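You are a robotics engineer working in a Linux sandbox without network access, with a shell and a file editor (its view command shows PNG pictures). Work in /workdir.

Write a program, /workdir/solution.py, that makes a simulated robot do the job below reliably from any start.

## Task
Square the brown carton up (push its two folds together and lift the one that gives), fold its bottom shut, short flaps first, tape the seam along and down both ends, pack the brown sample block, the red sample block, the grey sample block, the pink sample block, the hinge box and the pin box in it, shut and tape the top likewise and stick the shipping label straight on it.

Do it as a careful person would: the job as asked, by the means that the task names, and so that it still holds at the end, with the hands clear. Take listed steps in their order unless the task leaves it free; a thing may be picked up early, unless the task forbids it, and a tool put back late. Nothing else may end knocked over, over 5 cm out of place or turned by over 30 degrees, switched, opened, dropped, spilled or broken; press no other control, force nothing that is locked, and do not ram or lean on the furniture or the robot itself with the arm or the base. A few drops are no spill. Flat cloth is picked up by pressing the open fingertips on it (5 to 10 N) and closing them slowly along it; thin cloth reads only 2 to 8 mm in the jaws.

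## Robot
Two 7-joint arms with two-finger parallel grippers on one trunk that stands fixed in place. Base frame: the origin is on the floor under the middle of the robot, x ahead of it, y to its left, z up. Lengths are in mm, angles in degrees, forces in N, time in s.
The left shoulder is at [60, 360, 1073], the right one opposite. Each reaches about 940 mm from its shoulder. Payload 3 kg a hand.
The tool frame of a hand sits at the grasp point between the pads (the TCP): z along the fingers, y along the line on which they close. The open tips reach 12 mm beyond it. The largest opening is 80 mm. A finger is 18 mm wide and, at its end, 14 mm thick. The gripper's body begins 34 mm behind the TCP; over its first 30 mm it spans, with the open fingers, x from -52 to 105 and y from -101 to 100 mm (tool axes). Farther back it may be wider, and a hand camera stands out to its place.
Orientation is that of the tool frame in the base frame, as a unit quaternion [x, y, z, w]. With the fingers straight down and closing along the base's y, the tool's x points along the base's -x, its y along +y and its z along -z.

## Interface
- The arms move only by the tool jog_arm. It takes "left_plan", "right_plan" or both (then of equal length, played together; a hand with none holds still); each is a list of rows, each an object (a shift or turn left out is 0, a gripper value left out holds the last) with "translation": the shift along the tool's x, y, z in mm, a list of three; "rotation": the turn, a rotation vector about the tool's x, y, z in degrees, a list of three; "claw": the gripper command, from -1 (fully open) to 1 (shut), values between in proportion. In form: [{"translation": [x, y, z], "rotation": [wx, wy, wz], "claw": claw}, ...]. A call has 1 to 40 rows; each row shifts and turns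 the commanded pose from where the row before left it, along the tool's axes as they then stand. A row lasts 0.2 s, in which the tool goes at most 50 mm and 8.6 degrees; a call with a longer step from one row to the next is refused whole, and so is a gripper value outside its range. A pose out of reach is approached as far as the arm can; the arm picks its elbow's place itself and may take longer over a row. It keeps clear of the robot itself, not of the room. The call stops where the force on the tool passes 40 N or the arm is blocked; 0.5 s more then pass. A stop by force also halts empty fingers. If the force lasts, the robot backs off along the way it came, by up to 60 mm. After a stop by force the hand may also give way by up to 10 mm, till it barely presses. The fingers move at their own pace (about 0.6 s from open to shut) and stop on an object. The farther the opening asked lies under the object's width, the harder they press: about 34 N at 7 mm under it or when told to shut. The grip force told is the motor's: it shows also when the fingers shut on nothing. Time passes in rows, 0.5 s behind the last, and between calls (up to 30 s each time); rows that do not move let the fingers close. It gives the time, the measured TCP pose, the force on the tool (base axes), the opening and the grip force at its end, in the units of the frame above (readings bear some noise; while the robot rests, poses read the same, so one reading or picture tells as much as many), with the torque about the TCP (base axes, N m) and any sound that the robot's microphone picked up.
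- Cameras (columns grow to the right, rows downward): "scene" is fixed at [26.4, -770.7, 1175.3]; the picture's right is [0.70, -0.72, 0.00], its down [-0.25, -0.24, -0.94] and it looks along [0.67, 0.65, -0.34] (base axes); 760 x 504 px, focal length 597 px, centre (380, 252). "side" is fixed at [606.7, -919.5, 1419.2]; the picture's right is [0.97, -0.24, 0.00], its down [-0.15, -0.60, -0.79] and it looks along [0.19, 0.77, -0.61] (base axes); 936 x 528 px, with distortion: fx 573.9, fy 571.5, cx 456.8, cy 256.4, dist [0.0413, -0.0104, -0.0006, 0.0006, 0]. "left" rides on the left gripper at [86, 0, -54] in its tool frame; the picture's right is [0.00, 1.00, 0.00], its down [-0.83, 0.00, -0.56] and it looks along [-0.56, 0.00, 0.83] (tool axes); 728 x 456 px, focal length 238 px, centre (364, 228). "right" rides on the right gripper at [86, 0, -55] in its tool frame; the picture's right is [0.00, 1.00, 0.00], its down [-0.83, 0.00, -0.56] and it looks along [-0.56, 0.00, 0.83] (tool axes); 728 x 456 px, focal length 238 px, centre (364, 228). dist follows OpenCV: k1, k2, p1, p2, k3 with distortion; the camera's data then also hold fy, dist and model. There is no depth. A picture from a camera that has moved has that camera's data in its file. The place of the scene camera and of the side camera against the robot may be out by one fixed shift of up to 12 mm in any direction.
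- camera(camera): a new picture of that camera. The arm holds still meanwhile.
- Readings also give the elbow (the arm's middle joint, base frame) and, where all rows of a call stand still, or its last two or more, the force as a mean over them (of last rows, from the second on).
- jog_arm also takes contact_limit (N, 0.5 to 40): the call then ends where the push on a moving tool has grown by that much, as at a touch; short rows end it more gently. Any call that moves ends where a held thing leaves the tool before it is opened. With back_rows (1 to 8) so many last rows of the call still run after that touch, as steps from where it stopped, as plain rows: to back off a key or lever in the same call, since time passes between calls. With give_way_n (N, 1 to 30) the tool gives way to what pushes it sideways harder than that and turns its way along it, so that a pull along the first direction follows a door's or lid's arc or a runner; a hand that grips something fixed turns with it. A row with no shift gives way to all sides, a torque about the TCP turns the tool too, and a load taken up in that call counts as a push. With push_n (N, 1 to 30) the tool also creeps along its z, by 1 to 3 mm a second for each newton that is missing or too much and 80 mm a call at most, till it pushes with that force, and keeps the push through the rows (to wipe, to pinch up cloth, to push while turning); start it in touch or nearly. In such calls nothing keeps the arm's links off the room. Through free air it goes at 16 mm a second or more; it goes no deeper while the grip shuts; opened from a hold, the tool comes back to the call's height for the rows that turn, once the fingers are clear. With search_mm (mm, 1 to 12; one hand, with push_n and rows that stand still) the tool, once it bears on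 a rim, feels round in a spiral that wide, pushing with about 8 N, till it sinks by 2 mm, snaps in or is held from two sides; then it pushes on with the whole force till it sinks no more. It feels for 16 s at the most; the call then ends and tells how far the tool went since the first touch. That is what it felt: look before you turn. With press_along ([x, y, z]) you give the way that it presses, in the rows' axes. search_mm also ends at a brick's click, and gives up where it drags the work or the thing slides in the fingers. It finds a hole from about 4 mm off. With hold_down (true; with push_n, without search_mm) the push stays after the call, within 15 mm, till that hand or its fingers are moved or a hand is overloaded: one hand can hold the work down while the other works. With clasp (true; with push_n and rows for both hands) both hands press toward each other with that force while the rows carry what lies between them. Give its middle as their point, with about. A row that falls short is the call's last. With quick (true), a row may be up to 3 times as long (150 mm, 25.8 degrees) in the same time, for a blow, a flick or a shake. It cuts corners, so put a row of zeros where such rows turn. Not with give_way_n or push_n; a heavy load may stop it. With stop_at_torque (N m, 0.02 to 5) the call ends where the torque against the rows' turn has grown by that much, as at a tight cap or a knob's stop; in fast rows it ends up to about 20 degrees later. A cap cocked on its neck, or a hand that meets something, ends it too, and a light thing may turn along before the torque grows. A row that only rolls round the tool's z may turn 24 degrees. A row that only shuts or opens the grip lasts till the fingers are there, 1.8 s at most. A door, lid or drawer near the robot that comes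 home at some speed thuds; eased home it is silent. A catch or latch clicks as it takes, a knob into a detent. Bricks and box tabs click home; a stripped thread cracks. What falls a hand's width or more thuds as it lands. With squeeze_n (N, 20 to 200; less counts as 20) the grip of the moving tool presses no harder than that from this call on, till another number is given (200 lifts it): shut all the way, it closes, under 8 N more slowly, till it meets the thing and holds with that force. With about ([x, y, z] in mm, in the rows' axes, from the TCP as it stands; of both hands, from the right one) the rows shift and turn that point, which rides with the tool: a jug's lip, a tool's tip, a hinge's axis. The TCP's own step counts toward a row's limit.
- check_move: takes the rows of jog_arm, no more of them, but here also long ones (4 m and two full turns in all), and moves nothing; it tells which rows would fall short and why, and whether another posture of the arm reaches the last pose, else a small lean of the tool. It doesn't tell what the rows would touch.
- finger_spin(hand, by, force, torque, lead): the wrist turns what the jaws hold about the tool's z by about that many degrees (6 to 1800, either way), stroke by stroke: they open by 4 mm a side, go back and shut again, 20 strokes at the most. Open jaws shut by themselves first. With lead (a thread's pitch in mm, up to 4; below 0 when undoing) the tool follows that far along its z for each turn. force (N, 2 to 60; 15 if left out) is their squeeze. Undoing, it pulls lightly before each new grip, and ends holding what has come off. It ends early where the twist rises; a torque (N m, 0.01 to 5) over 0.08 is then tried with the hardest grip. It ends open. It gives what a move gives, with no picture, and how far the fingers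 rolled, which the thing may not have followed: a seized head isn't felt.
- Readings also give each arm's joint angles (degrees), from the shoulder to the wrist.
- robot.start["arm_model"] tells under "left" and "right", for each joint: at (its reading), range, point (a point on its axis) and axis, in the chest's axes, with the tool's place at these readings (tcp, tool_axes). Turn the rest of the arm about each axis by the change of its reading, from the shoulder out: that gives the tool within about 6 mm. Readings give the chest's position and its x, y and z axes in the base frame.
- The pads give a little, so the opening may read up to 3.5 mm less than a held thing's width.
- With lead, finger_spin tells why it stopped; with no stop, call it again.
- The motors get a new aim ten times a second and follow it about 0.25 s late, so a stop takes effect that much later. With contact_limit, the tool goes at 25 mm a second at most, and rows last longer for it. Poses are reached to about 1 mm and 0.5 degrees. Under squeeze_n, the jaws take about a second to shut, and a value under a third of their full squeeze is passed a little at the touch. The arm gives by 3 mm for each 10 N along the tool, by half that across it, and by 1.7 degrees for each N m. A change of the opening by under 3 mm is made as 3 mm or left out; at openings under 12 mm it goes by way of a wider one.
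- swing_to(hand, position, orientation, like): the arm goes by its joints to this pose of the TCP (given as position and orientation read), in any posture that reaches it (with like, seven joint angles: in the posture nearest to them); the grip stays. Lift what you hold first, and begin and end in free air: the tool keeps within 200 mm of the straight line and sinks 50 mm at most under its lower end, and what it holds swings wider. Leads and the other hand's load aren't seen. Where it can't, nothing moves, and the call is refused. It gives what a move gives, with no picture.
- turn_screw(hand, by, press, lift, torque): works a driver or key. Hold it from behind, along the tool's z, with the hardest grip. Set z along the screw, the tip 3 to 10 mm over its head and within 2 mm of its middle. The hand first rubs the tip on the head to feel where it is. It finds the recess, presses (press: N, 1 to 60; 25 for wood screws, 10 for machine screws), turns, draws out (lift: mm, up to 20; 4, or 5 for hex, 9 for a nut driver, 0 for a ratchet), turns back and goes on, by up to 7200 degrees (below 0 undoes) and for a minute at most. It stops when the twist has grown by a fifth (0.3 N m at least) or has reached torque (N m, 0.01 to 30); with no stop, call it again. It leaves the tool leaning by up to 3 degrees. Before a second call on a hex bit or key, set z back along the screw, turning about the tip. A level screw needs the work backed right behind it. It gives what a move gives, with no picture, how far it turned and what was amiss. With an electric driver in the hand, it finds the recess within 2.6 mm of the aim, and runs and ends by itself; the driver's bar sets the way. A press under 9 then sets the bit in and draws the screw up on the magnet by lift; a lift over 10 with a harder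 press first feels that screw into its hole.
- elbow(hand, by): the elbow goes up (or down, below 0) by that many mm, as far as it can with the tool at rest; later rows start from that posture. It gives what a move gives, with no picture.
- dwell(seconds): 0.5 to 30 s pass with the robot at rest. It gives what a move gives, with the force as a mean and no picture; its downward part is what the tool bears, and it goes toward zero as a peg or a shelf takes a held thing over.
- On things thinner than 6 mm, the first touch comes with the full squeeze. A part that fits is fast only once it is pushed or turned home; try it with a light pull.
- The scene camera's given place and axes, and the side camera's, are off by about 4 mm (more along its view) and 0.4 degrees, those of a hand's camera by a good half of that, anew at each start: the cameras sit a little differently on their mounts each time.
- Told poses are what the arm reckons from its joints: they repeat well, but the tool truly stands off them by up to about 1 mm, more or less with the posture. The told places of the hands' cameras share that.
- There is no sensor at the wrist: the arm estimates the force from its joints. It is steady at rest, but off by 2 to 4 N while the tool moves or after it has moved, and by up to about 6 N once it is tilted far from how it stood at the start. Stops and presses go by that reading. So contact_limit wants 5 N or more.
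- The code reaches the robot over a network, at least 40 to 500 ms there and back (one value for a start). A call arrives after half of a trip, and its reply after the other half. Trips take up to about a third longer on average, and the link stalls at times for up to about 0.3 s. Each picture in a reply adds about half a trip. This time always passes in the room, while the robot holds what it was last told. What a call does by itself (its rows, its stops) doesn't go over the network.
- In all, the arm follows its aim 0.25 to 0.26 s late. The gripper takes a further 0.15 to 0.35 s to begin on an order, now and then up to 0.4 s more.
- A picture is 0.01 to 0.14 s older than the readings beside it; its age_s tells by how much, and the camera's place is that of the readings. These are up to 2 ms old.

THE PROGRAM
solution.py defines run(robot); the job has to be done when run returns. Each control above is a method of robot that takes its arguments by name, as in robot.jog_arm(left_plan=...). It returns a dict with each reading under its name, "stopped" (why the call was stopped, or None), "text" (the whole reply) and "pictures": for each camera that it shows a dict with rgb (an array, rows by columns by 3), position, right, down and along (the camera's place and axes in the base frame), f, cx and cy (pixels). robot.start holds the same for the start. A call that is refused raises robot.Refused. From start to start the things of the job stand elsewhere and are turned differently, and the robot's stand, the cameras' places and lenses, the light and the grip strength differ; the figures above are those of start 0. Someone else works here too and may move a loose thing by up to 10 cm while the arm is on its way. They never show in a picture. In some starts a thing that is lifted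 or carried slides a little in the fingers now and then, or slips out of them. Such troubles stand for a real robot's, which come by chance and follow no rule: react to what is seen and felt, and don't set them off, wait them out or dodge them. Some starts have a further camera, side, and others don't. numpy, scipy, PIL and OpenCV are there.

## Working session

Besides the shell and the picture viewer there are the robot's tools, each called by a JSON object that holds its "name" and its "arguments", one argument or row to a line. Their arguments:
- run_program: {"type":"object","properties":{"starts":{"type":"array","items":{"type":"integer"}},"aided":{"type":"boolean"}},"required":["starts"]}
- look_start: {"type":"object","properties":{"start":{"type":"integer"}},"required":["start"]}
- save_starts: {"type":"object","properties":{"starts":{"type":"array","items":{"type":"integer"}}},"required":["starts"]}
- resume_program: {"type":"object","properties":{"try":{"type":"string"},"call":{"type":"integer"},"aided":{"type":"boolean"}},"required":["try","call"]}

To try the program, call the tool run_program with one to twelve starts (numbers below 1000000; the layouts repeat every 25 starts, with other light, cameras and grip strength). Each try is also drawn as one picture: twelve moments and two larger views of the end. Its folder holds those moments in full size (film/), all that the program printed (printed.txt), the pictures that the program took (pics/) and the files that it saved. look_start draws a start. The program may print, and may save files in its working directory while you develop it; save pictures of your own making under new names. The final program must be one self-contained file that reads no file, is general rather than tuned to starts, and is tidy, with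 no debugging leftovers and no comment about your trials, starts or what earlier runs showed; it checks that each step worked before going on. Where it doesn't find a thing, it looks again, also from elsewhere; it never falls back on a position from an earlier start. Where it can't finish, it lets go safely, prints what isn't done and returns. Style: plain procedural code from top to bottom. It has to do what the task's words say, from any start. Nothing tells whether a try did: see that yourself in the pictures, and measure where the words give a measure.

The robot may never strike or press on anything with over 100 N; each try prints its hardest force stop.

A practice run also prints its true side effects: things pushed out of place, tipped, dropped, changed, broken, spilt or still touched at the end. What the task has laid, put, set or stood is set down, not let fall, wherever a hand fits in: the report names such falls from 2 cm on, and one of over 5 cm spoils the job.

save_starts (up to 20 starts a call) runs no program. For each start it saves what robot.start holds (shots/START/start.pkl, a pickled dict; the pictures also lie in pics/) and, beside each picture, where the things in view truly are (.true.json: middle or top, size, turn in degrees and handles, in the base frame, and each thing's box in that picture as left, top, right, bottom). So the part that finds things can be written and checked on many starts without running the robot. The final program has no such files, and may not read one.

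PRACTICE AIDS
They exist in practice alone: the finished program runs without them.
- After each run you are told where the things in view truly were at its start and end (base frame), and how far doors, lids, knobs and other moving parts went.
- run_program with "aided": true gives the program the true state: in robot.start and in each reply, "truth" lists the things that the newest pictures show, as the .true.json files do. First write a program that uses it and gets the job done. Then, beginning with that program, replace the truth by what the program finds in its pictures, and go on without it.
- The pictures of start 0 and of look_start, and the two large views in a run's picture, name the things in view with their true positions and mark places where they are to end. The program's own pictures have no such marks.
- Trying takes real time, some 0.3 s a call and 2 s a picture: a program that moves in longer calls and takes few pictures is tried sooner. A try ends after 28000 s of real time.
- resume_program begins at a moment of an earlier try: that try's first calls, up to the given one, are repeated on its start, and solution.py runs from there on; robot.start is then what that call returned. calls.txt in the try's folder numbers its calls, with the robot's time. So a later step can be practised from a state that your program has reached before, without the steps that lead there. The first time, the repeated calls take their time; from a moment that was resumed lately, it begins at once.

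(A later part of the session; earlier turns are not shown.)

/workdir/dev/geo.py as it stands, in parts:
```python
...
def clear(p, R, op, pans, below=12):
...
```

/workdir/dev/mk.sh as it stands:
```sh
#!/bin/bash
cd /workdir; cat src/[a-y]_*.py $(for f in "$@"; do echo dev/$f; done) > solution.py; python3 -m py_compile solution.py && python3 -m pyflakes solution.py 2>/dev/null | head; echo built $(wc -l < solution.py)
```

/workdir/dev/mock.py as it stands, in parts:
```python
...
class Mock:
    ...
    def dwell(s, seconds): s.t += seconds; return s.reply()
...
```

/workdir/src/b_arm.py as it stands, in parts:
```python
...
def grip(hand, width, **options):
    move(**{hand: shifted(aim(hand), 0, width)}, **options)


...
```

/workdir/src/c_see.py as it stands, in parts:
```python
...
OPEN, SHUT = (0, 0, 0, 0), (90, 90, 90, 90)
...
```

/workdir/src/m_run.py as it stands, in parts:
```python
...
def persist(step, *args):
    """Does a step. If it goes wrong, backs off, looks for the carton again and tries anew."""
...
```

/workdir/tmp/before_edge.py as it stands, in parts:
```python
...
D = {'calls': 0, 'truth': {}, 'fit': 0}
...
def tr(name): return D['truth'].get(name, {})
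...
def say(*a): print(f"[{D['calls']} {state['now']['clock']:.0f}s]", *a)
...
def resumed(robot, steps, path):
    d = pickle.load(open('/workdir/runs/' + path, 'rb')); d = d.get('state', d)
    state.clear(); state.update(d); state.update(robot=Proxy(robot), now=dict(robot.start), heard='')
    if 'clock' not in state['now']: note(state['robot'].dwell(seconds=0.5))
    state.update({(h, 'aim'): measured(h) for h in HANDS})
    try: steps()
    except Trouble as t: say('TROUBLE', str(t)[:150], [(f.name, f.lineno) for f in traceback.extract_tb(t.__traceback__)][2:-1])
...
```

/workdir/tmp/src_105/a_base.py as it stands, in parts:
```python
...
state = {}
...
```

{"name": "run_program", "arguments": {
  "starts": [6,10,16,17,20],
  "aided": true
}}

```text
start 6: the program ran to its end; ended at 1007 s after 482 calls; force stops 0; side effects: none; picture: runs/109_start6/film.png
truly, at the start (base frame, mm): brown carton middle [709.0, -138.0, 742.0], turned -91.0 degrees; sample block middle [591.0, 50.0, 751.0], turned 172.0 degrees; brown carton inside top [665.0, -137.0, 828.0], turned -91.0 degrees; sample block middle [595.0, 133.0, 751.0], turned 22.0 degrees; sample block middle [685.0, 45.0, 751.0], turned -105.0 degrees; sample block middle [683.0, 146.0, 751.0], turned -80.0 degrees; hinge box middle [776.0, 91.0, 756.0], turned -72.0 degrees; pin box middle [764.0, 193.0, 756.0], turned 126.0 degrees; shipping label middle [869.0, 68.0, 815.0], turned -99.0 degrees; brown carton back bottom flap middle [611.0, -305.0, 752.0], turned to 0.0 degrees (shut 90.0, open 0.0); brown carton front bottom flap middle [615.0, -135.0, 742.0], turned to 0.0 degrees (shut 90.0, open 0.0); brown carton left bottom flap middle [620.0, -100.0, 749.0],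 turned to 0.0 degrees (shut 90.0, open 0.0); brown carton right bottom flap middle [614.0, -341.0, 745.0], turned to -0.0 degrees (shut 90.0, open 0.0); brown carton back wall middle [705.0, -307.0, 752.0], turned to 178.0 degrees (shut 90.0, open 0.0); brown carton left wall middle [710.0, -103.0, 749.0], turned to 2.0 degrees (shut 90.0, open 0.0); brown carton right wall middle [704.0, -343.0, 745.0], turned to 2.0 degrees (shut 90.0, open 0.0)
truly, at the end (base frame, mm): brown carton middle [710.0, -136.0, 742.0], turned -91.0 degrees; sample block middle [591.0, 50.0, 751.0], turned 172.0 degrees; brown carton inside top [665.0, -135.0, 828.0], turned -91.0 degrees; sample block middle [595.0, 133.0, 751.0], turned 22.0 degrees; sample block middle [685.0, 45.0, 751.0], turned -105.0 degrees; sample block middle [683.0, 146.0, 751.0], turned -80.0 degrees; hinge box middle [776.0, 91.0, 756.0], turned -72.0 degrees; pin box middle [764.0, 193.0, 756.0], turned 126.0 degrees; shipping label middle [869.0, 68.0, 815.0], turned -99.0 degrees; red tape gun middle [751.0, -551.0, 769.0], turned 23.0 degrees; brown carton right wall middle [705.0, -341.0, 745.0], turned to 2.0 degrees (shut 90.0, open 0.0); brown carton right top flap middle [795.0, -343.0, 745.0], turned to 0.3 degrees (shut 90.0, open 0.0); brown carton right bottom flap middle [615.0, -339.0, 745.0], turned to 0.0 degrees (shut 90.0, open 0.0); brown carton back wall middle [706.0, -306.0, 752.0], turned to 178.0 degrees (shut 90.0, open 0.0); brown carton back top flap middle [800.0, -308.0, 752.0], turned to 0.1 degrees (shut 90.0, open 0.0); brown carton back bottom flap middle [612.0, -304.0, 751.0], turned to 0.4 degrees (shut 90.0, open 0.0)
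truly, parts that move: brown carton back bottom flap turns from 90 (shut) to 0 (open) degrees: 0 at the start, 0 to 0.5 on the way, 0.4 at the end; brown carton front bottom flap turns from 90 (shut) to 0 (open) degrees: 0 at the start, 0 to 0 on the way, 0 at the end; brown carton left bottom flap turns from 90 (shut) to 0 (open) degrees: 0 at the start, 0 to 0.3 on the way, 0.3 at the end; brown carton right bottom flap turns from 90 (shut) to 0 (open) degrees: -0 at the start, -0.1 to 0.1 on the way, 0 at the end; brown carton back wall turns from 90 (shut) to 0 (open) degrees: 178 at the start, 178 to 178 on the way, 178 at the end; brown carton left wall turns from 90 (shut) to 0 (open) degrees: 2 at the start, 2 to 2 on the way, 2 at the end; brown carton right wall turns from 90 (shut) to 0 (open) degrees: 2 at the start, 2 to 2 on the way, 2 at the end; brown carton right top flap turns from 90 (shut) to 0 (open) degrees: -0 at the start, -0 to 0.3 on the way, 0.3 at the end
0 90 80 0.0 ok 38 63 search drag_g[851,-848,761,-175] search drag_g[734,-865,761,127] search draw_g turn_g 
1 55 0 0.0 ok 115 23 search 
put_gun_back: the tape gun was not found
2 70 0 0.0 ok 152 113 search see_ro drag_g[770,-336,780,-147] search see_ro drag_g[771,-337,780,-148] search see_ro drag_g[772,-337,780,-148] search see_ro drag_g[772,-337,780,-148] search see_ro drag_g[773,-338,780,-149] search see_ro drag_g[774,-339,780,-149] search see_ro drag_g[774,-339,780,-149] search see_ro drag_g[787,-375,787,-159] search 
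3 90 42 0.0 ok 279 41 search tip_gu search 
4 90 10 0.0 ok 334 41 search tip_gu search 
5 90 101 0.1 ok 390 92 search drag_g[923,-703,772,160] search drag_g[889,-718,772,158] search drag_g[801,-746,772,159] search draw_g search drag_g[781,-753,772,159] search turn_g

start 10: the program ran to its end; ended at 718 s after 320 calls; force stops 0; side effects: none; picture: runs/109_start10/film.png
truly, at the start (base frame, mm): brown carton middle [711.0, -150.0, 742.0], turned -84.0 degrees; sample block middle [588.0, 148.0, 751.0], turned 8.0 degrees; brown carton inside top [667.0, -155.0, 828.0], turned -84.0 degrees; sample block middle [708.0, 277.0, 751.0], turned 64.0 degrees; sample block middle [619.0, 32.0, 751.0], turned -85.0 degrees; sample block middle [611.0, 264.0, 751.0], turned -4.0 degrees; hinge box middle [751.0, 130.0, 756.0], turned -81.0 degrees; pin box middle [870.0, 239.0, 756.0], turned 147.0 degrees; shipping label middle [844.0, 101.0, 815.0], turned -100.0 degrees; brown carton left bottom flap middle [618.0, -125.0, 749.0], turned to 0.0 degrees (shut 90.0, open 0.0); brown carton front bottom flap middle [618.0, -160.0, 742.0], turned to 0.0 degrees (shut 90.0, open 0.0); brown carton left wall middle [708.0, -115.0, 749.0], turned to 2.0 degrees (shut 90.0, open 0.0); brown carton back bottom flap middle [636.0, -329.0, 752.0], turned to 0.0 degrees (shut 90.0, open 0.0); brown carton back wall middle [729.0, -319.0, 752.0], turned to 178.0 degrees (shut 90.0, open 0.0); brown carton left top flap middle [797.0, -106.0, 749.0], turned to 0.0 degrees (shut 90.0, open 0.0); brown carton front top flap middle [805.0, -140.0, 742.0], turned to 0.0 degrees (shut 90.0, open 0.0)
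truly, at the end (base frame, mm): brown carton middle [701.0, -108.0, 742.0], turned -79.0 degrees; sample block middle [588.0, 148.0, 751.0], turned 8.0 degrees; brown carton inside top [657.0, -116.0, 828.0], turned -79.0 degrees; sample block middle [708.0, 277.0, 751.0], turned 64.0 degrees; sample block middle [619.0, 35.0, 751.0], turned -81.0 degrees; sample block middle [611.0, 264.0, 751.0], turned -4.0 degrees; hinge box middle [751.0, 130.0, 756.0], turned -81.0 degrees; pin box middle [870.0, 239.0, 756.0], turned 147.0 degrees; shipping label middle [844.0, 101.0, 815.0], turned -100.0 degrees; red tape gun middle [811.0, -545.0, 769.0], turned 8.0 degrees; brown carton right wall middle [739.0, -309.0, 745.0], turned to 2.0 degrees (shut 90.0, open 0.0); brown carton right bottom flap middle [650.0, -326.0, 745.0], turned to -0.1 degrees (shut 90.0, open 0.0); brown carton right top flap middle [827.0, -293.0, 745.0], turned to 0.0 degrees (shut 90.0, open 0.0); brown carton back wall middle [732.0, -275.0, 752.0], turned to 178.0 degrees (shut 90.0, open 0.0); brown carton back bottom flap middle [640.0, -292.0, 751.0], turned to 0.4 degrees (shut 90.0, open 0.0); brown carton back top flap middle [824.0, -257.0, 752.0], turned to -0.1 degrees (shut 90.0, open 0.0)
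truly, parts that move: brown carton left bottom flap turns from 90 (shut) to 0 (open) degrees: 0 at the start, 0 to 0.3 on the way, 0.3 at the end; brown carton front bottom flap turns from 90 (shut) to 0 (open) degrees: 0 at the start, 0 to 0 on the way, 0 at the end; brown carton left wall turns from 90 (shut) to 0 (open) degrees: 2 at the start, 2 to 2 on the way, 2 at the end; brown carton back bottom flap turns from 90 (shut) to 0 (open) degrees: 0 at the start, 0 to 0.4 on the way, 0.4 at the end; brown carton back wall turns from 90 (shut) to 0 (open) degrees: 178 at the start, 178 to 178 on the way, 178 at the end; brown carton left top flap turns from 90 (shut) to 0 (open) degrees: 0 at the start, 0 to 0 on the way, 0 at the end; brown carton front top flap turns from 90 (shut) to 0 (open) degrees: 0 at the start, 0 to 0 on the way, 0 at the end; brown carton right bottom flap turns from 90 (shut) to 0 (open) degrees: -0 at the start, -0.1 to 0.1 on the way, -0.1 at the end
0 70 0 0.0 ok 38 35 search see_ro drag_g[763,-327,780,-133] search 
1 70 0 0.0 ok 87 51 search draw_g turn_g search 
2 90 55 0.0 ok 152 35 search turn_g 
3 55 0 0.0 ok 201 23 search 
4 55 0 0.0 ok 238 23 search 
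5 90 92 0.0 ok 276 44 search drag_g[904,-762,769,117] search drag_g[818,-749,769,143] search

start 16: the program ran to its end; ended at 620 s after 302 calls; force stops 0; side effects: none; picture: runs/109_start16/film.png
truly, at the start (base frame, mm): brown carton middle [735.0, -105.0, 742.0], turned -90.0 degrees; sample block middle [676.0, 275.0, 751.0], turned 176.0 degrees; brown carton inside top [690.0, -105.0, 828.0], turned -90.0 degrees; sample block middle [597.0, 145.0, 751.0], turned 132.0 degrees; sample block middle [681.0, 95.0, 751.0], turned -93.0 degrees; sample block middle [814.0, 250.0, 751.0], turned 127.0 degrees; hinge box middle [761.0, 95.0, 756.0], turned -88.0 degrees; pin box middle [591.0, 282.0, 756.0], turned 88.0 degrees; shipping label middle [865.0, 125.0, 815.0], turned -90.0 degrees; brown carton front bottom flap middle [641.0, -105.0, 742.0], turned to 0.0 degrees (shut 90.0, open 0.0); brown carton left bottom flap middle [645.0, -70.0, 749.0], turned to 0.0 degrees (shut 90.0, open 0.0); brown carton back bottom flap middle [641.0, -275.0, 752.0], turned to 0.0 degrees (shut 90.0, open 0.0); brown carton left wall middle [735.0, -70.0, 749.0], turned to 2.0 degrees (shut 90.0, open 0.0); brown carton right bottom flap middle [645.0, -310.0, 745.0], turned to -0.0 degrees (shut 90.0, open 0.0); brown carton back wall middle [735.0, -275.0, 752.0], turned to 178.0 degrees (shut 90.0, open 0.0); brown carton right wall middle [735.0, -311.0, 745.0], turned to 2.0 degrees (shut 90.0, open 0.0)
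truly, at the end (base frame, mm): brown carton middle [734.0, -77.0, 742.0], turned -89.0 degrees; sample block middle [676.0, 275.0, 751.0], turned 176.0 degrees; brown carton inside top [690.0, -78.0, 829.0], turned -89.0 degrees; sample block middle [597.0, 145.0, 751.0], turned 132.0 degrees; sample block middle [681.0, 95.0, 751.0], turned -93.0 degrees; sample block middle [814.0, 250.0, 751.0], turned 127.0 degrees; hinge box middle [761.0, 95.0, 756.0], turned -88.0 degrees; pin box middle [591.0, 282.0, 756.0], turned 88.0 degrees; shipping label middle [865.0, 125.0, 815.0], turned -90.0 degrees; red tape gun middle [731.0, -526.0, 769.0], turned 10.0 degrees; brown carton right bottom flap middle [649.0, -284.0, 745.0], turned to 0.0 degrees (shut 90.0, open 0.0); brown carton right wall middle [739.0, -282.0, 745.0], turned to 2.0 degrees (shut 90.0, open 0.0); brown carton back bottom flap middle [645.0, -249.0, 751.0], turned to 0.3 degrees (shut 90.0, open 0.0); brown carton back wall middle [738.0, -246.0, 752.0], turned to 178.0 degrees (shut 90.0, open 0.0); brown carton right top flap middle [829.0, -279.0, 745.0], turned to 0.3 degrees (shut 90.0, open 0.0); brown carton back top flap middle [832.0, -244.0, 752.0], turned to -0.3 degrees (shut 90.0, open 0.0)
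truly, parts that move: brown carton front bottom flap turns from 90 (shut) to 0 (open) degrees: 0 at the start, 0 to 0 on the way, -0 at the end; brown carton left bottom flap turns from 90 (shut) to 0 (open) degrees: 0 at the start, 0 to 0.4 on the way, 0.4 at the end; brown carton back bottom flap turns from 90 (shut) to 0 (open) degrees: 0 at the start, 0 to 0.3 on the way, 0.3 at the end; brown carton left wall turns from 90 (shut) to 0 (open) degrees: 2 at the start, 2 to 2 on the way, 2 at the end; brown carton right bottom flap turns from 90 (shut) to 0 (open) degrees: -0 at the start, -0 to 0.1 on the way, 0 at the end; brown carton back wall turns from 90 (shut) to 0 (open) degrees: 178 at the start, 178 to 178 on the way, 178 at the end; brown carton right wall turns from 90 (shut) to 0 (open) degrees: 2 at the start, 2 to 2 on the way, 2 at the end; brown carton left top flap turns from 90 (shut) to 0 (open) degrees: 0 at the start, 0 to 0 on the way, 0 at the end
0 90 50 0.0 ok 38 23 search 
1 90 46 0.0 ok 75 39 search tip_gu search 
2 90 82 0.5 ok 129 45 search drag_g[981,-715,769,124] search drag_g[919,-648,769,166] search 
3 90 92 0.1 ok 189 23 search 
4 90 47 0.0 ok 226 39 search tip_gu search 
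5 90 39 0.0 ok 279 23 search

start 17: the program ran to its end; ended at 680 s after 359 calls; force stops 0; side effects: none; picture: runs/109_start17/film.png
truly, at the start (base frame, mm): brown carton middle [721.0, -156.0, 742.0], turned -99.0 degrees; sample block middle [654.0, 56.0, 751.0], turned -95.0 degrees; brown carton inside top [677.0, -149.0, 828.0], turned -99.0 degrees; sample block middle [614.0, 287.0, 751.0], turned -131.0 degrees; sample block middle [771.0, 45.0, 751.0], turned 140.0 degrees; sample block middle [676.0, 171.0, 751.0], turned -158.0 degrees; hinge box middle [781.0, 240.0, 756.0], turned 17.0 degrees; pin box middle [765.0, 149.0, 756.0], turned -95.0 degrees; shipping label middle [898.0, 123.0, 815.0], turned -83.0 degrees; brown carton left bottom flap middle [638.0, -106.0, 749.0], turned to 0.0 degrees (shut 90.0, open 0.0); brown carton front bottom flap middle [628.0, -140.0, 742.0], turned to 0.0 degrees (shut 90.0, open 0.0); brown carton left wall middle [726.0, -121.0, 749.0], turned to 2.0 degrees (shut 90.0, open 0.0); brown carton back bottom flap middle [600.0, -308.0, 752.0], turned to 0.0 degrees (shut 90.0, open 0.0); brown carton back wall middle [693.0, -324.0, 752.0], turned to 178.0 degrees (shut 90.0, open 0.0); brown carton right bottom flap middle [598.0, -343.0, 745.0], turned to -0.0 degrees (shut 90.0, open 0.0); brown carton left top flap middle [815.0, -136.0, 749.0], turned to 0.0 degrees (shut 90.0, open 0.0)
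truly, at the end (base frame, mm): brown carton middle [726.0, -152.0, 742.0], turned -102.0 degrees; sample block middle [654.0, 56.0, 751.0], turned -95.0 degrees; brown carton inside top [682.0, -143.0, 828.0], turned -102.0 degrees; sample block middle [614.0, 287.0, 751.0], turned -131.0 degrees; sample block middle [771.0, 45.0, 751.0], turned 140.0 degrees; sample block middle [676.0, 171.0, 751.0], turned -158.0 degrees; hinge box middle [781.0, 240.0, 756.0], turned 17.0 degrees; pin box middle [765.0, 149.0, 756.0], turned -95.0 degrees; shipping label middle [898.0, 123.0, 815.0], turned -83.0 degrees; red tape gun middle [736.0, -595.0, 769.0], turned 0.0 degrees; brown carton right wall middle [684.0, -353.0, 745.0], turned to 2.0 degrees (shut 90.0, open 0.0); brown carton right top flap middle [772.0, -370.0, 745.0], turned to 0.2 degrees (shut 90.0, open 0.0); brown carton right bottom flap middle [596.0, -334.0, 745.0], turned to 0.2 degrees (shut 90.0, open 0.0); brown carton back wall middle [691.0, -318.0, 752.0], turned to 178.0 degrees (shut 90.0, open 0.0); brown carton back top flap middle [783.0, -337.0, 751.0], turned to 0.2 degrees (shut 90.0, open 0.0); brown carton back bottom flap middle [600.0, -299.0, 751.0], turned to 0.2 degrees (shut 90.0, open 0.0)
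truly, parts that move: brown carton left bottom flap turns from 90 (shut) to 0 (open) degrees: 0 at the start, -0.7 to 0.4 on the way, -0.7 at the end; brown carton front bottom flap turns from 90 (shut) to 0 (open) degrees: 0 at the start, 0 to 0 on the way, 0 at the end; brown carton left wall turns from 90 (shut) to 0 (open) degrees: 2 at the start, 2 to 2 on the way, 2 at the end; brown carton back bottom flap turns from 90 (shut) to 0 (open) degrees: 0 at the start, 0 to 0.2 on the way, 0.2 at the end; brown carton back wall turns from 90 (shut) to 0 (open) degrees: 178 at the start, 178 to 178 on the way, 178 at the end; brown carton right bottom flap turns from 90 (shut) to 0 (open) degrees: -0 at the start, -0 to 0.2 on the way, 0.2 at the end; brown carton left top flap turns from 90 (shut) to 0 (open) degrees: 0 at the start, 0 to 0 on the way, 0 at the end; brown carton right wall turns from 90 (shut) to 0 (open) degrees: 2 at the start, 2 to 2 on the way, 2 at the end
0 90 59 0.0 ok 38 34 search turn_g 
1 55 0 0.0 ok 86 23 search 
2 70 0 0.0 ok 123 62 search drag_g[909,-608,761,-138] search draw_g draw_g turn_g 
3 70 0 0.0 ok 199 54 search drag_g[890,-663,761,-173] search draw_g turn_g 
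4 90 4 0.0 ok 267 39 search tip_gu search 
5 90 18 0.0 ok 320 39 search tip_gu search

start 20: the program ran to its end; ended at 732 s after 371 calls; force stops 1, the hardest at 40 N; side effects: none; picture: runs/109_start20/film.png
truly, at the start (base frame, mm): brown carton middle [735.0, -155.0, 742.0], turned -90.0 degrees; sample block middle [601.0, 45.0, 751.0], turned -87.0 degrees; brown carton inside top [690.0, -155.0, 828.0], turned -90.0 degrees; sample block middle [579.0, 230.0, 751.0], turned -178.0 degrees; sample block middle [772.0, 46.0, 751.0], turned -28.0 degrees; sample block middle [707.0, 159.0, 751.0], turned -133.0 degrees; hinge box middle [583.0, 132.0, 756.0], turned 24.0 degrees; pin box middle [816.0, 215.0, 756.0], turned -18.0 degrees; shipping label middle [865.0, 75.0, 815.0], turned -90.0 degrees; brown carton front bottom flap middle [641.0, -155.0, 742.0], turned to 0.0 degrees (shut 90.0, open 0.0); brown carton back bottom flap middle [641.0, -325.0, 752.0], turned to 0.0 degrees (shut 90.0, open 0.0); brown carton left bottom flap middle [645.0, -120.0, 749.0], turned to 0.0 degrees (shut 90.0, open 0.0); brown carton right bottom flap middle [645.0, -360.0, 745.0], turned to -0.0 degrees (shut 90.0, open 0.0); brown carton back wall middle [735.0, -325.0, 752.0], turned to 178.0 degrees (shut 90.0, open 0.0); brown carton left wall middle [735.0, -120.0, 749.0], turned to 2.0 degrees (shut 90.0, open 0.0); brown carton right wall middle [735.0, -360.0, 745.0], turned to 2.0 degrees (shut 90.0, open 0.0)
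truly, at the end (base frame, mm): brown carton middle [740.0, -137.0, 742.0], turned -91.0 degrees; sample block middle [601.0, 45.0, 751.0], turned -87.0 degrees; brown carton inside top [695.0, -136.0, 828.0], turned -91.0 degrees; sample block middle [579.0, 230.0, 751.0], turned -178.0 degrees; sample block middle [772.0, 46.0, 751.0], turned -28.0 degrees; sample block middle [707.0, 159.0, 751.0], turned -133.0 degrees; hinge box middle [583.0, 132.0, 756.0], turned 24.0 degrees; pin box middle [816.0, 215.0, 756.0], turned -18.0 degrees; shipping label middle [865.0, 75.0, 815.0], turned -90.0 degrees; red tape gun middle [726.0, -577.0, 769.0], turned 10.0 degrees; brown carton right bottom flap middle [645.0, -340.0, 745.0], turned to 0.0 degrees (shut 90.0, open 0.0); brown carton right wall middle [735.0, -342.0, 745.0], turned to 2.0 degrees (shut 90.0, open 0.0); brown carton back bottom flap middle [642.0, -305.0, 751.0], turned to 0.3 degrees (shut 90.0, open 0.0); brown carton back wall middle [736.0, -307.0, 752.0], turned to 178.0 degrees (shut 90.0, open 0.0); brown carton right top flap middle [825.0, -344.0, 745.0], turned to 0.0 degrees (shut 90.0, open 0.0); brown carton back top flap middle [830.0, -309.0, 751.0], turned to 0.3 degrees (shut 90.0, open 0.0)
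truly, parts that move: brown carton front bottom flap turns from 90 (shut) to 0 (open) degrees: 0 at the start, 0 to 0 on the way, 0 at the end; brown carton back bottom flap turns from 90 (shut) to 0 (open) degrees: 0 at the start, 0 to 0.4 on the way, 0.3 at the end; brown carton left bottom flap turns from 90 (shut) to 0 (open) degrees: 0 at the start, 0 to 0.4 on the way, 0.3 at the end; brown carton right bottom flap turns from 90 (shut) to 0 (open) degrees: -0 at the start, -0.1 to -0 on the way, 0 at the end; brown carton back wall turns from 90 (shut) to 0 (open) degrees: 178 at the start, 178 to 178 on the way, 178 at the end; brown carton left wall turns from 90 (shut) to 0 (open) degrees: 2 at the start, 2 to 2 on the way, 2 at the end; brown carton right wall turns from 90 (shut) to 0 (open) degrees: 2 at the start, 2 to 2 on the way, 2 at the end; brown carton right top flap turns from 90 (shut) to 0 (open) degrees: -0 at the start, -0 to -0 on the way, 0 at the end
0 70 0 0.0 ok 38 89 search drag_g[853,-596,761,-143] search draw_g search drag_g[756,-674,761,-171] search search drag_g[758,-607,761,-172] search turn_g 
1 55 0 0.0 ok 141 23 search 
2 70 0 0.0 ok 178 62 search drag_g[905,-625,761,-148] search draw_g draw_g turn_g 
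3 55 0 0.0 ok 254 23 search 
4 90 86 0.0 ok 291 33 search drag_g[860,-700,769,108] search 
5 90 75 0.2 ok 338 33 search drag_g[871,-569,775,143] search
```

```bash
cd /workdir && cat dev/r2.py dev/x2.py; ls runs/105_start201 | tr '\n' ' '; grep "==" runs/105_start201/printed.txt | tr '\n' ';'
```

```text
_run, _persist, _handle, _press_on, _gaps = run, persist, handle_width, press_on, tape_is_whole
def persist(step, *args):
    _persist(step, *args); name = step.__name__ + ('2' if args and args[-1] == SHUT else '')
    pickle.dump(keep(), open(f'state_{name}.pkl', 'wb')); D.setdefault('done', []).append(f"{name}@{D['calls']}")
def handle_width():
    v = _handle(); D.setdefault('handle', []).append(v); return v
def press_on(*a, **k):
    d = _press_on(*a, **k); D.setdefault('depth', []).append(d); return d
def tape_is_whole(*a):
    g = _gaps(*a); say('whole', g, D.pop('depth', ''), round(state['gun length'], 1)); return g
_draw_back = draw_back
def draw_back():
    _draw_back()
_floc = find_label_on_carton
def find_label_on_carton():
    r = _floc(); t = tr('shipping label'); D['label'] = vec(*r); return r
def run(robot):
    D['quiet'] = True
    try: _run(Proxy(robot))
    finally: say(' '.join(D.get('done', [])[-2:]), 'label', D.get('label'), 'thuds', [l.split()[0] + l.split()[2] for l in open('trace.txt') if 'thud' in l])

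_handle = handle_width
def handle_width():
    v = _handle(); say('handle', round(v, 1), measured('right')[0]); return v
_roll = roll
def roll(*steps, **kw):
    h = _roll(*steps, **kw); n = state['now']
    if (abs(steps[-1][0]) > 125 or steps[-1][2] > 30) and 'free' in state: say(vec(*steps[-1]), 'F', (vec(*n['right_ft_force']) - state['free'][0]) @ state['rim'][1], 'o', n['right_opening'], h.split())
    return h
_gaps = tape_is_whole
def tape_is_whole(*a):
    g = _gaps(*a); say('whole', g, round(state['gun length'], 1)); return g
def run(robot):
    def steps():
        D['quiet'] = True
        persist(tape_seam, OPEN)
        persist(park_gun)
        persist(put_gun_back)
        say(find_gun(), state["gun's place"])
    resumed(robot, steps, '098_start223/state_fold_long_flaps.pkl')
calls.txt carton128.pkl carton141.pkl carton152.pkl carton159.pkl carton166.pkl carton175.pkl carton232.pkl carton263.pkl carton391.pkl carton402.pkl carton409.pkl carton416.pkl carton425.pkl carton482.pkl carton495.pkl carton510.pkl carton521.pkl carton532.pkl film film.png pics printed.txt solution.py state_carry_by_flaps2.pkl state_carry_to_labelling_place.pkl state_clear_carton_area.pkl state_fold_long_flaps.pkl state_fold_long_flaps2.pkl state_fold_short_flaps.pkl state_fold_short_flaps2.pkl state_lay_label.pkl state_open_carton.pkl state_pack_items.pkl state_park_gun.pkl state_press_label.pkl state_put_gun_back.pkl state_square_carton.pkl state_stand_carton.pkl state_survey.pkl state_take_label.pkl state_tape_seam.pkl state_tape_seam2.pkl state_turn_carton_over.pkl trace.txt 
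```

```bash
cd /workdir && sed -n '/^16[3-9] /,/^17[8] /p' runs/105_start201/trace.txt | cut -c1-60; sed -n '/^41[3-9] /,/^42[6] /p' runs/105_start201/trace.txt | cut -c1-60; cat > dev/x4.py <<'EOF'

LOG = []
def logged(name):
    f = globals()[name]
    def w(*a, **k):
        g = tr('red tape gun')
        LOG.append(name[:6] + (str([round(x) for x in g['handles'][0]] + [round(g['yaw'])]).replace(' ', '') if name in ('drag_gun', 'close_on_gun') and g else '')); return f(*a, **k)
    globals()[name] = w
for n in ('search_gun', 'drag_gun', 'draw_gun_near', 'turn_gun_over', 'tip_gun_over', 'see_roll', 'close_on_gun'): logged(n)
TILTS = [70, 50, 60, 80, 40]
_carry = carry_gun
def carry_gun(*way):
    if len(way) == 9 and TILTS and way[0][0][2] < way[-1][0][2] - 100:
        say(' '.join(LOG)); LOG.clear()
        t = TILTS.pop(0); _carry(*way[:t // 10]); say('release', t)
        grip('right', 27); state['robot'].dwell(seconds=1.5); grip('right', 0)
    else: _carry(*way)
_gaps = tape_is_whole
def tape_is_whole(*a):
    g = _gaps(*a); say('whole', g, round(state['gun length'], 1)); return g
def run(robot):
    def steps():
        D['quiet'] = True
        try: persist(tape_seam, LOWER)
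        finally: say(' '.join(LOG))
    resumed(robot, steps, SAVED)
LOWER, SAVED = OPEN, '105_start201/state_fold_long_flaps.pkl'
EOF
```

```text
163 300.8 fold_long_flaps [697, -158, 1068] F[0.1, -1.4, -2.
164 303.4 find_carton [625, -31, 1141] F[0.1, -1.2, -1.0] T[
167 306.9 hold_flaps_shut [634, -178, 1065] F[-0.8, 0.1, -0.
168 308.0 settle   
169 309.9 hold_flaps_shut [627, -186, 997] F[-0.9, 1.4, 0.1]
170 313.1 hold_flaps_shut [721, -331, 943] F[-5.7, 0.3, 13.2
171 316.2 hold_flaps_shut [610, -206, 944] F[-1.2, 0.3, 14.2
172 318.6 hold_flaps_shut [752, -356, 1046] F[-1.7, 0.4, -3.
173 320.5 hold_flaps_shut [697, -439, 1129] F[-1.5, 0.1, -0.
176 326.6 find_gun [698, -739, 920] F[-1.7, 1.8, -0.8] T[-0.
178 328.4 close_on_gun [727, -718, 852] F[-1.5, 0.9, -2.2] T
413 782.6 fold_long_flaps [701, -162, 985] F[1.0, -1.0, -3.9
414 785.4 find_carton [624, -35, 1058] F[1.5, -0.7, -1.3] T[
417 789.6 hold_flaps_shut [638, -180, 981] F[-1.5, -0.6, -2.
418 790.6 settle   
419 793.6 hold_flaps_shut [632, -188, 912] F[0.3, -0.2, -1.2
420 796.7 hold_flaps_shut [720, -336, 859] F[-6.0, -2.0, 12.
421 799.9 hold_flaps_shut [615, -207, 859] F[-2.6, 0.7, 14.6
422 802.2 hold_flaps_shut [748, -363, 962] F[-2.7, 2.1, -1.7
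423 804.8 hold_flaps_shut [689, -442, 1044] F[-2.5, 2.2, -1.
426 810.5 find_gun [663, -762, 919] F[-2.1, 1.8, -1.5] T[-0.
```

```bash
cd /workdir && bash dev/mk.sh dbg.py x4.py && sed -n '164,168p' runs/105_start201/calls.txt | cut -c1-100
```

```text
built 2003
164 303.4 s jog_arm
165 303.4 s camera
166 303.5 s camera
167 306.9 s jog_arm
168 308.0 s dwell
```

{"name": "resume_program", "arguments": {
  "try": "105_start201",
  "call": 166,
  "aided": true
}}

```text
start 201: the program ran to its end; ended at 649 s after 175 calls; force stops 1, the hardest at 82 N; side effects: none; picture: runs/110_start201/film.png
truly, at the start (base frame, mm): brown carton middle [727.0, -328.0, 742.0], turned -88.0 degrees; sample block middle [571.0, -135.0, 751.0], turned -106.0 degrees; brown carton inside top [682.0, -329.0, 828.0], turned -88.0 degrees; sample block middle [770.0, -91.0, 751.0], turned -147.0 degrees; sample block middle [658.0, -111.0, 751.0], turned -88.0 degrees; sample block middle [627.0, 151.0, 751.0], turned -64.0 degrees; hinge box middle [778.0, 61.0, 756.0], turned -68.0 degrees; pin box middle [634.0, -6.0, 756.0], turned -92.0 degrees; shipping label middle [891.0, -122.0, 815.0], turned -64.0 degrees; brown carton left bottom flap middle [635.0, -296.0, 749.0], turned to 0.0 degrees (shut 90.0, open 0.0); brown carton front bottom flap middle [633.0, -331.0, 742.0], turned to 0.0 degrees (shut 90.0, open 0.0); brown carton left wall middle [725.0, -292.0, 749.0], turned to 2.0 degrees (shut 90.0, open 0.0); brown carton back bottom flap middle [639.0, -501.0, 752.0], turned to 0.0 degrees (shut 90.0, open 0.0); brown carton right bottom flap middle [644.0, -536.0, 745.0], turned to -0.0 degrees (shut 90.0, open 0.0); brown carton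 back wall middle [733.0, -497.0, 752.0], turned to 178.0 degrees (shut 90.0, open 0.0); brown carton left top flap middle [815.0, -289.0, 749.0], turned to 0.0 degrees (shut 90.0, open 0.0)
truly, at the end (base frame, mm): brown carton middle [626.0, -311.0, 876.0], turned -42.0 degrees; sample block middle [730.0, 165.0, 751.0], turned -90.0 degrees; brown carton inside top [684.0, -247.0, 921.0], turned -42.0 degrees; sample block middle [760.0, 270.0, 751.0], turned 0.0 degrees; sample block middle [654.0, 255.0, 751.0], turned 180.0 degrees; sample block middle [627.0, 151.0, 751.0], turned -64.0 degrees; hinge box middle [778.0, 61.0, 756.0], turned -68.0 degrees; pin box middle [640.0, 30.0, 756.0], turned -90.0 degrees; shipping label middle [891.0, -122.0, 815.0], turned -64.0 degrees; brown carton right bottom flap middle [746.0, -300.0, 923.0], turned to 90.8 degrees (shut 90.0, open 0.0); brown carton right wall middle [777.0, -331.0, 876.0], turned to 87.7 degrees (shut 90.0, open 0.0); brown carton front bottom flap middle [649.0, -285.0, 953.0], turned to 53.4 degrees (shut 90.0, open 0.0); brown carton back bottom flap middle [724.0, -212.0, 953.0], turned to 53.4 degrees (shut 90.0, open 0.0); brown carton right top flap middle [777.0, -330.0, 787.0], turned to 0.6 degrees (shut 90.0, open 0.0); brown carton back wall middle [747.0, -187.0, 876.0], turned to 92.3 degrees (shut 90.0, open 0.0); brown carton left bottom flap middle [627.0, -197.0, 923.0], turned to 90.6 degrees (shut 90.0, open 0.0)
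truly, parts that move: brown carton left bottom flap turns from 90 (shut) to 0 (open) degrees: 0 at the start, 0 to 172 on the way, 90.6 at the end; brown carton front bottom flap turns from 90 (shut) to 0 (open) degrees: 0 at the start, 0 to 90.3 on the way, 53.4 at the end; brown carton left wall turns from 90 (shut) to 0 (open) degrees: 2 at the start, 2 to 94.3 on the way, 87.7 at the end; brown carton back bottom flap turns from 90 (shut) to 0 (open) degrees: 0 at the start, -2.6 to 90.3 on the way, 53.4 at the end; brown carton right bottom flap turns from 90 (shut) to 0 (open) degrees: -0 at the start, -0.1 to 172 on the way, 90.8 at the end; brown carton back wall turns from 90 (shut) to 0 (open) degrees: 178 at the start, 85.7 to 178 on the way, 92.3 at the end; brown carton left top flap turns from 90 (shut) to 0 (open) degrees: 0 at the start, -0.2 to 0 on the way, -0.2 at the end; brown carton right wall turns from 90 (shut) to 0 (open) degrees: 2 at the start, 2 to 94.3 on the way, 87.7 at the end
[19 343s] close_
[20 348s] release 70
[62 439s] search draw_g close_[847,-582,761,-152] turn_g close_[820,-596,761,-111] close_[632,-687,769,0]
[63 443s] release 50
[82 472s] search close_[609,-466,769,-90]
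[83 476s] release 60
tape_seam: stopped in row 12 (right hand): the force on the tool passed its limit at 82 N (the readings are from after the stop); the commanded pose is now the measured one
tape_seam: the right arm can't reach [ 879. -380.  848.]
tape_seam: the right arm can't reach [ 903. -381.  848.]
tape_seam: the right arm can't reach [ 920. -381.  848.]
[175 649s] search turn_g close_[676,-564,982,-118] draw_g close_[850,-421,761,-106] draw_g close_[871,-422,761,-108] draw_g close_[892,-423,761,-111]
[175 649s] TROUBLE it went wrong four times []
```

```bash
cd /workdir && sed -n '/^8[0-9] /,/^13[5-9] /p' runs/110_start201/trace.txt | sed -E 's/ T\[[^]]*\]//g' | grep -v CAM | cut -c1-190 | head -60; ls runs/110_start201/pics | tr '\n' ' ' | cut -c1-1200
```

```text
80 470.3 close_on_gun [608, -528, 772] F[-2.8, 1.2, -1.4] o22.1 q[-16, 34, -1, 121, 0, 25, 73]  
82 472.1 carry_gun [660, -622, 772] F[-3.1, 1.7, -4.0] o22.1 q[-23, 44, -1, 101, 2, 36, 65]  
83 476.3 carry_gun [659, -594, 929] F[-2.1, 0.9, -6.7] o22.1 q[-54, 36, 23, 101, 52, 66, 52]  
84 477.8 carry_gun [660, -595, 930] F[-1.7, 1.2, -1.3] o27.0 q[-54, 36, 23, 101, 52, 66, 52]  
85 479.8 carry_gun   
86 480.9 carry_gun [660, -594, 930] F[-1.4, 1.4, -1.1] o0.0 q[-54, 36, 23, 101, 52, 66, 52]  
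87 482.1 let_gun_go [659, -594, 929] F[-1.2, 0.0, -0.8] o50.4 q[-54, 36, 23, 101, 52, 66, 52]  
88 483.5 search_gun [660, -593, 1031] F[-0.4, 1.5, -2.0] o50.4 q[-55, 26, 23, 100, 53, 73, 59]  
89 489.2 search_gun [639, -680, 1052] F[-2.4, 1.8, -1.2] o50.4 q[-43, 32, 22, 76, -17, 88, -20]  
91 491.1 search_gun [739, -520, 1051] F[-2.1, 0.5, 0.4] o50.4 q[-25, 44, 23, 57, -18, 96, -6]  
93 493.1 search_gun [659, -421, 1050] F[-1.4, 0.6, -1.8] o50.4 q[-30, 22, 30, 93, -12, 83, 2]  
95 496.4 find_gun [808, -417, 920] F[-1.9, 0.7, -0.6] o50.4 q[-21, 49, 25, 72, -22, 64, 6]  
97 499.8 close_on_gun [850, -386, 893] F[-1.8, 0.3, 2.4] o50.4 q[-17, 65, 32, 48, -29, 74, -62] stopped in row 12 (right hand): the force on the tool passed its limit at 82 N (the readin 
98 502.2 draw_back [556, -166, 1044] F[-0.9, -0.2, -2.7] o36.0 q[44, 20, 3, 106, -14, 25, 21]  
99 505.1 draw_back [632, 94, 1115] F[0.8, -1.8, -3.1] o0.0 q[-16, 16, 33, 100, 36, 71, -129]  
100 507.1 back_off [840, -385, 999] F[-1.9, 1.2, -1.5] o50.4 q[-17, 56, 32, 49, -27, 81, -63]  
101 508.1 settle   
102 511.1 find_carton [625, -30, 1142] F[1.0, -1.6, -2.4] o0.0 q[9, 17, 26, 92, 6, 59, -44] | [625, -500, 1142] F[-1.5, 1.0, -0.8] o50.4 q[-66, 6, 49, 104, 14, 73, -97]  
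105 515.5 carry_between_hands [563, -178, 982] F[1.2, 0.3, -0.7] o59.5 q[36, 40, 16, 74, -11, 67, 17] | [804, -337, 983] F[-2.1, -0.2, -0.8] o60.4 q[-25, 49, 43, 70, -32, 73, -128]  
106 517.2 carry_between_hands [564, -178, 912] F[-0.3, -0.7, -1.1] o59.5 q[36, 44, 15, 78, -12, 59, 17] | [805, -336, 913] F[-2.6, 0.0, 0.1] o60.4 q[-25, 53, 40, 73, -34, 66, -127]  
107 518.2 settle   
108 519.8 carry_between_hands [572, -185, 916] F[-12.8, 8.8, -1.8] o59.5 q[37, 46, 14, 74, -12, 60, 18] | [795, -335, 918] F[11.3, -8.9, -3.8] o60.4 q[-26, 51, 41, 76, -34, 66, -127]  
109 521.8 carry_between_hands [586, -180, 916] F[-12.0, 11.5, -0.5] o59.5 q[35, 48, 16, 72, -13, 62, 8] | [783, -364, 918] F[10.1, -10.6, -1.5] o60.4 q[-30, 49, 42, 80, -33, 64, -120]  
110 523.3 carry_between_hands [571, -168, 912] F[1.7, 0.0, -0.2] o59.5 q[34, 44, 16, 78, -13, 59, 9] | [798, -372, 911] F[-2.2, 3.2, 0.0] o60.4 q[-28, 52, 40, 76, -34, 65, -121]  
111 524.4 carry_between_hands [556, -155, 982] F[-0.9, 0.5, -1.7] o59.5 q[33, 35, 17, 82, -11, 64, 8] | [813, -384, 981] F[-0.4, 1.5, -0.4] o60.4 q[-26, 50, 41, 66, -32, 74, -124]  
112 527.5 find_carton [623, -34, 1141] F[-0.2, 0.0, -1.4] o59.5 q[10, 17, 26, 92, 5, 59, -44] | [625, -506, 1142] F[-0.8, 0.8, -0.5] o60.4 q[-62, 6, 44, 103, 14, 74, -98]  
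115 531.0 hold_flaps_shut [641, -177, 1064] F[0.2, 0.4, -1.7] o35.5 q[32, 32, 13, 86, -12, 34, 8] | [710, -348, 1047] F[-3.3, 2.0, -0.8] o0.0 q[-45, 16, 45, 114, 17, 38, -63]  
116 532.0 settle   
117 534.4 hold_flaps_shut [636, -184, 994] F[-1.5, 0.5, -1.3] o35.5 q[34, 36, 11, 89, -15, 26, 11] | [716, -342, 977] F[-2.9, 0.6, 0.0] o0.0 q[-42, 24, 44, 116, 12, 29, -61]  
118 536.8 hold_flaps_shut [729, -327, 943] F[-4.6, -0.4, 13.5] o0.0 q[-37, 29, 40, 114, 8, 25, -59]  
119 539.9 hold_flaps_shut [620, -200, 943] F[-4.3, 3.8, 15.7] o35.5 q[37, 40, 9, 90, -17, 20, 15]  
120 542.3 hold_flaps_shut [758, -354, 1046] F[-2.5, 0.6, -3.3] o0.0 q[-39, 25, 41, 103, 9, 40, -58]  
121 544.3 hold_flaps_shut [701, -434, 1130] F[-1.7, 1.3, -1.1] o0.0 q[-47, 23, 44, 87, 0, 78, -98]  
124 548.9 find_gun [809, -418, 921] F[-3.2, 0.6, -0.9] o49.5 q[-16, 47, 17, 72, -14, 63, 2]  
126 551.8 draw_back [573, -152, 1045] F[-0.8, -1.2, -1.4] o35.5 q[33, 21, 12, 106, -13, 24, 13]  
127 555.0 draw_back [669, 103, 1116] F[1.3, -0.8, -2.6] o0.0 q[-29, 31, 53, 88, 18, 74, -122]  
128 557.5 back_off [808, -418, 1080] F[-2.6, 1.5, -1.5] o49.5 q[-14, 42, 17, 57, -12, 82, 0]  
129 558.6 settle   
130 562.1 find_carton [628, -25, 1143] F[-0.2, -0.4, -1.1] o0.0 q[-2, 18, 38, 93, 1, 58, -41] | [628, -497, 1142] F[0.2, 1.9, -2.5] o49.5 q[-48, 5, 30, 104, 17, 73, -97]  
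133 566.9 carry_between_hands [586, -151, 982] F[0.1, 1.0, -0.4] o60.0 q[27, 41, 25, 76, -17, 67, 7] | [795, -351, 982] F[-2.1, 0.2, -1.4] o59.5 q[-20, 43, 30, 74, -22, 69, -124]  
134 568.4 carry_between_hands [586, -152, 913] F[0.5, 1.0, -0.2] o60.0 q[27, 45, 23, 78, -19, 60, 8] | [794, -351, 912] F[0.5, 1.4, 0.8] o59.5 q[-21, 47, 31, 78, -25, 62, -122]  
135 569.5 settle   
200_right.json 200_right.png 209_left.json 209_left.png 210_right.json 210_right.png 213_right.json 213_right.png 218_right.json 218_right.png 230_right.json 230_right.png 232_right.json 232_right.png 234_right.json 234_right.png 237_right.json 237_right.png 246_right.json 246_right.png 260_right.json 260_right.png 265_right.json 265_right.png 277_right.json 277_right.png 279_right.json 279_right.png 281_right.json 281_right.png 284_right.json 284_right.png 289_right.json 289_right.png 299_right.json 299_right.png 301_right.json 301_right.png 303_right.json 303_right.png 305_right.json 305_right.png 312_left.json 312_left.png 313_right.json 313_right.png 323_left.json 323_left.png 324_right.json 324_right.png 333_left.json 333_left.png 334_right.json 334_right.png 336_right.json 336_right.png 342_left.json 342_left.png 343_right.json 343_right.png 353_left.json 353_left.png 354_right.json 354_right.png 362_left.json 362_left.png 363_right.json 363_right.png 365_right.json 365_right.png 372_left.json 372_left.png 373_right.json 373_right.png 381_left.json 381_left.png 382_right.json 382_right.png 385_right.json 385_right.png 
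```

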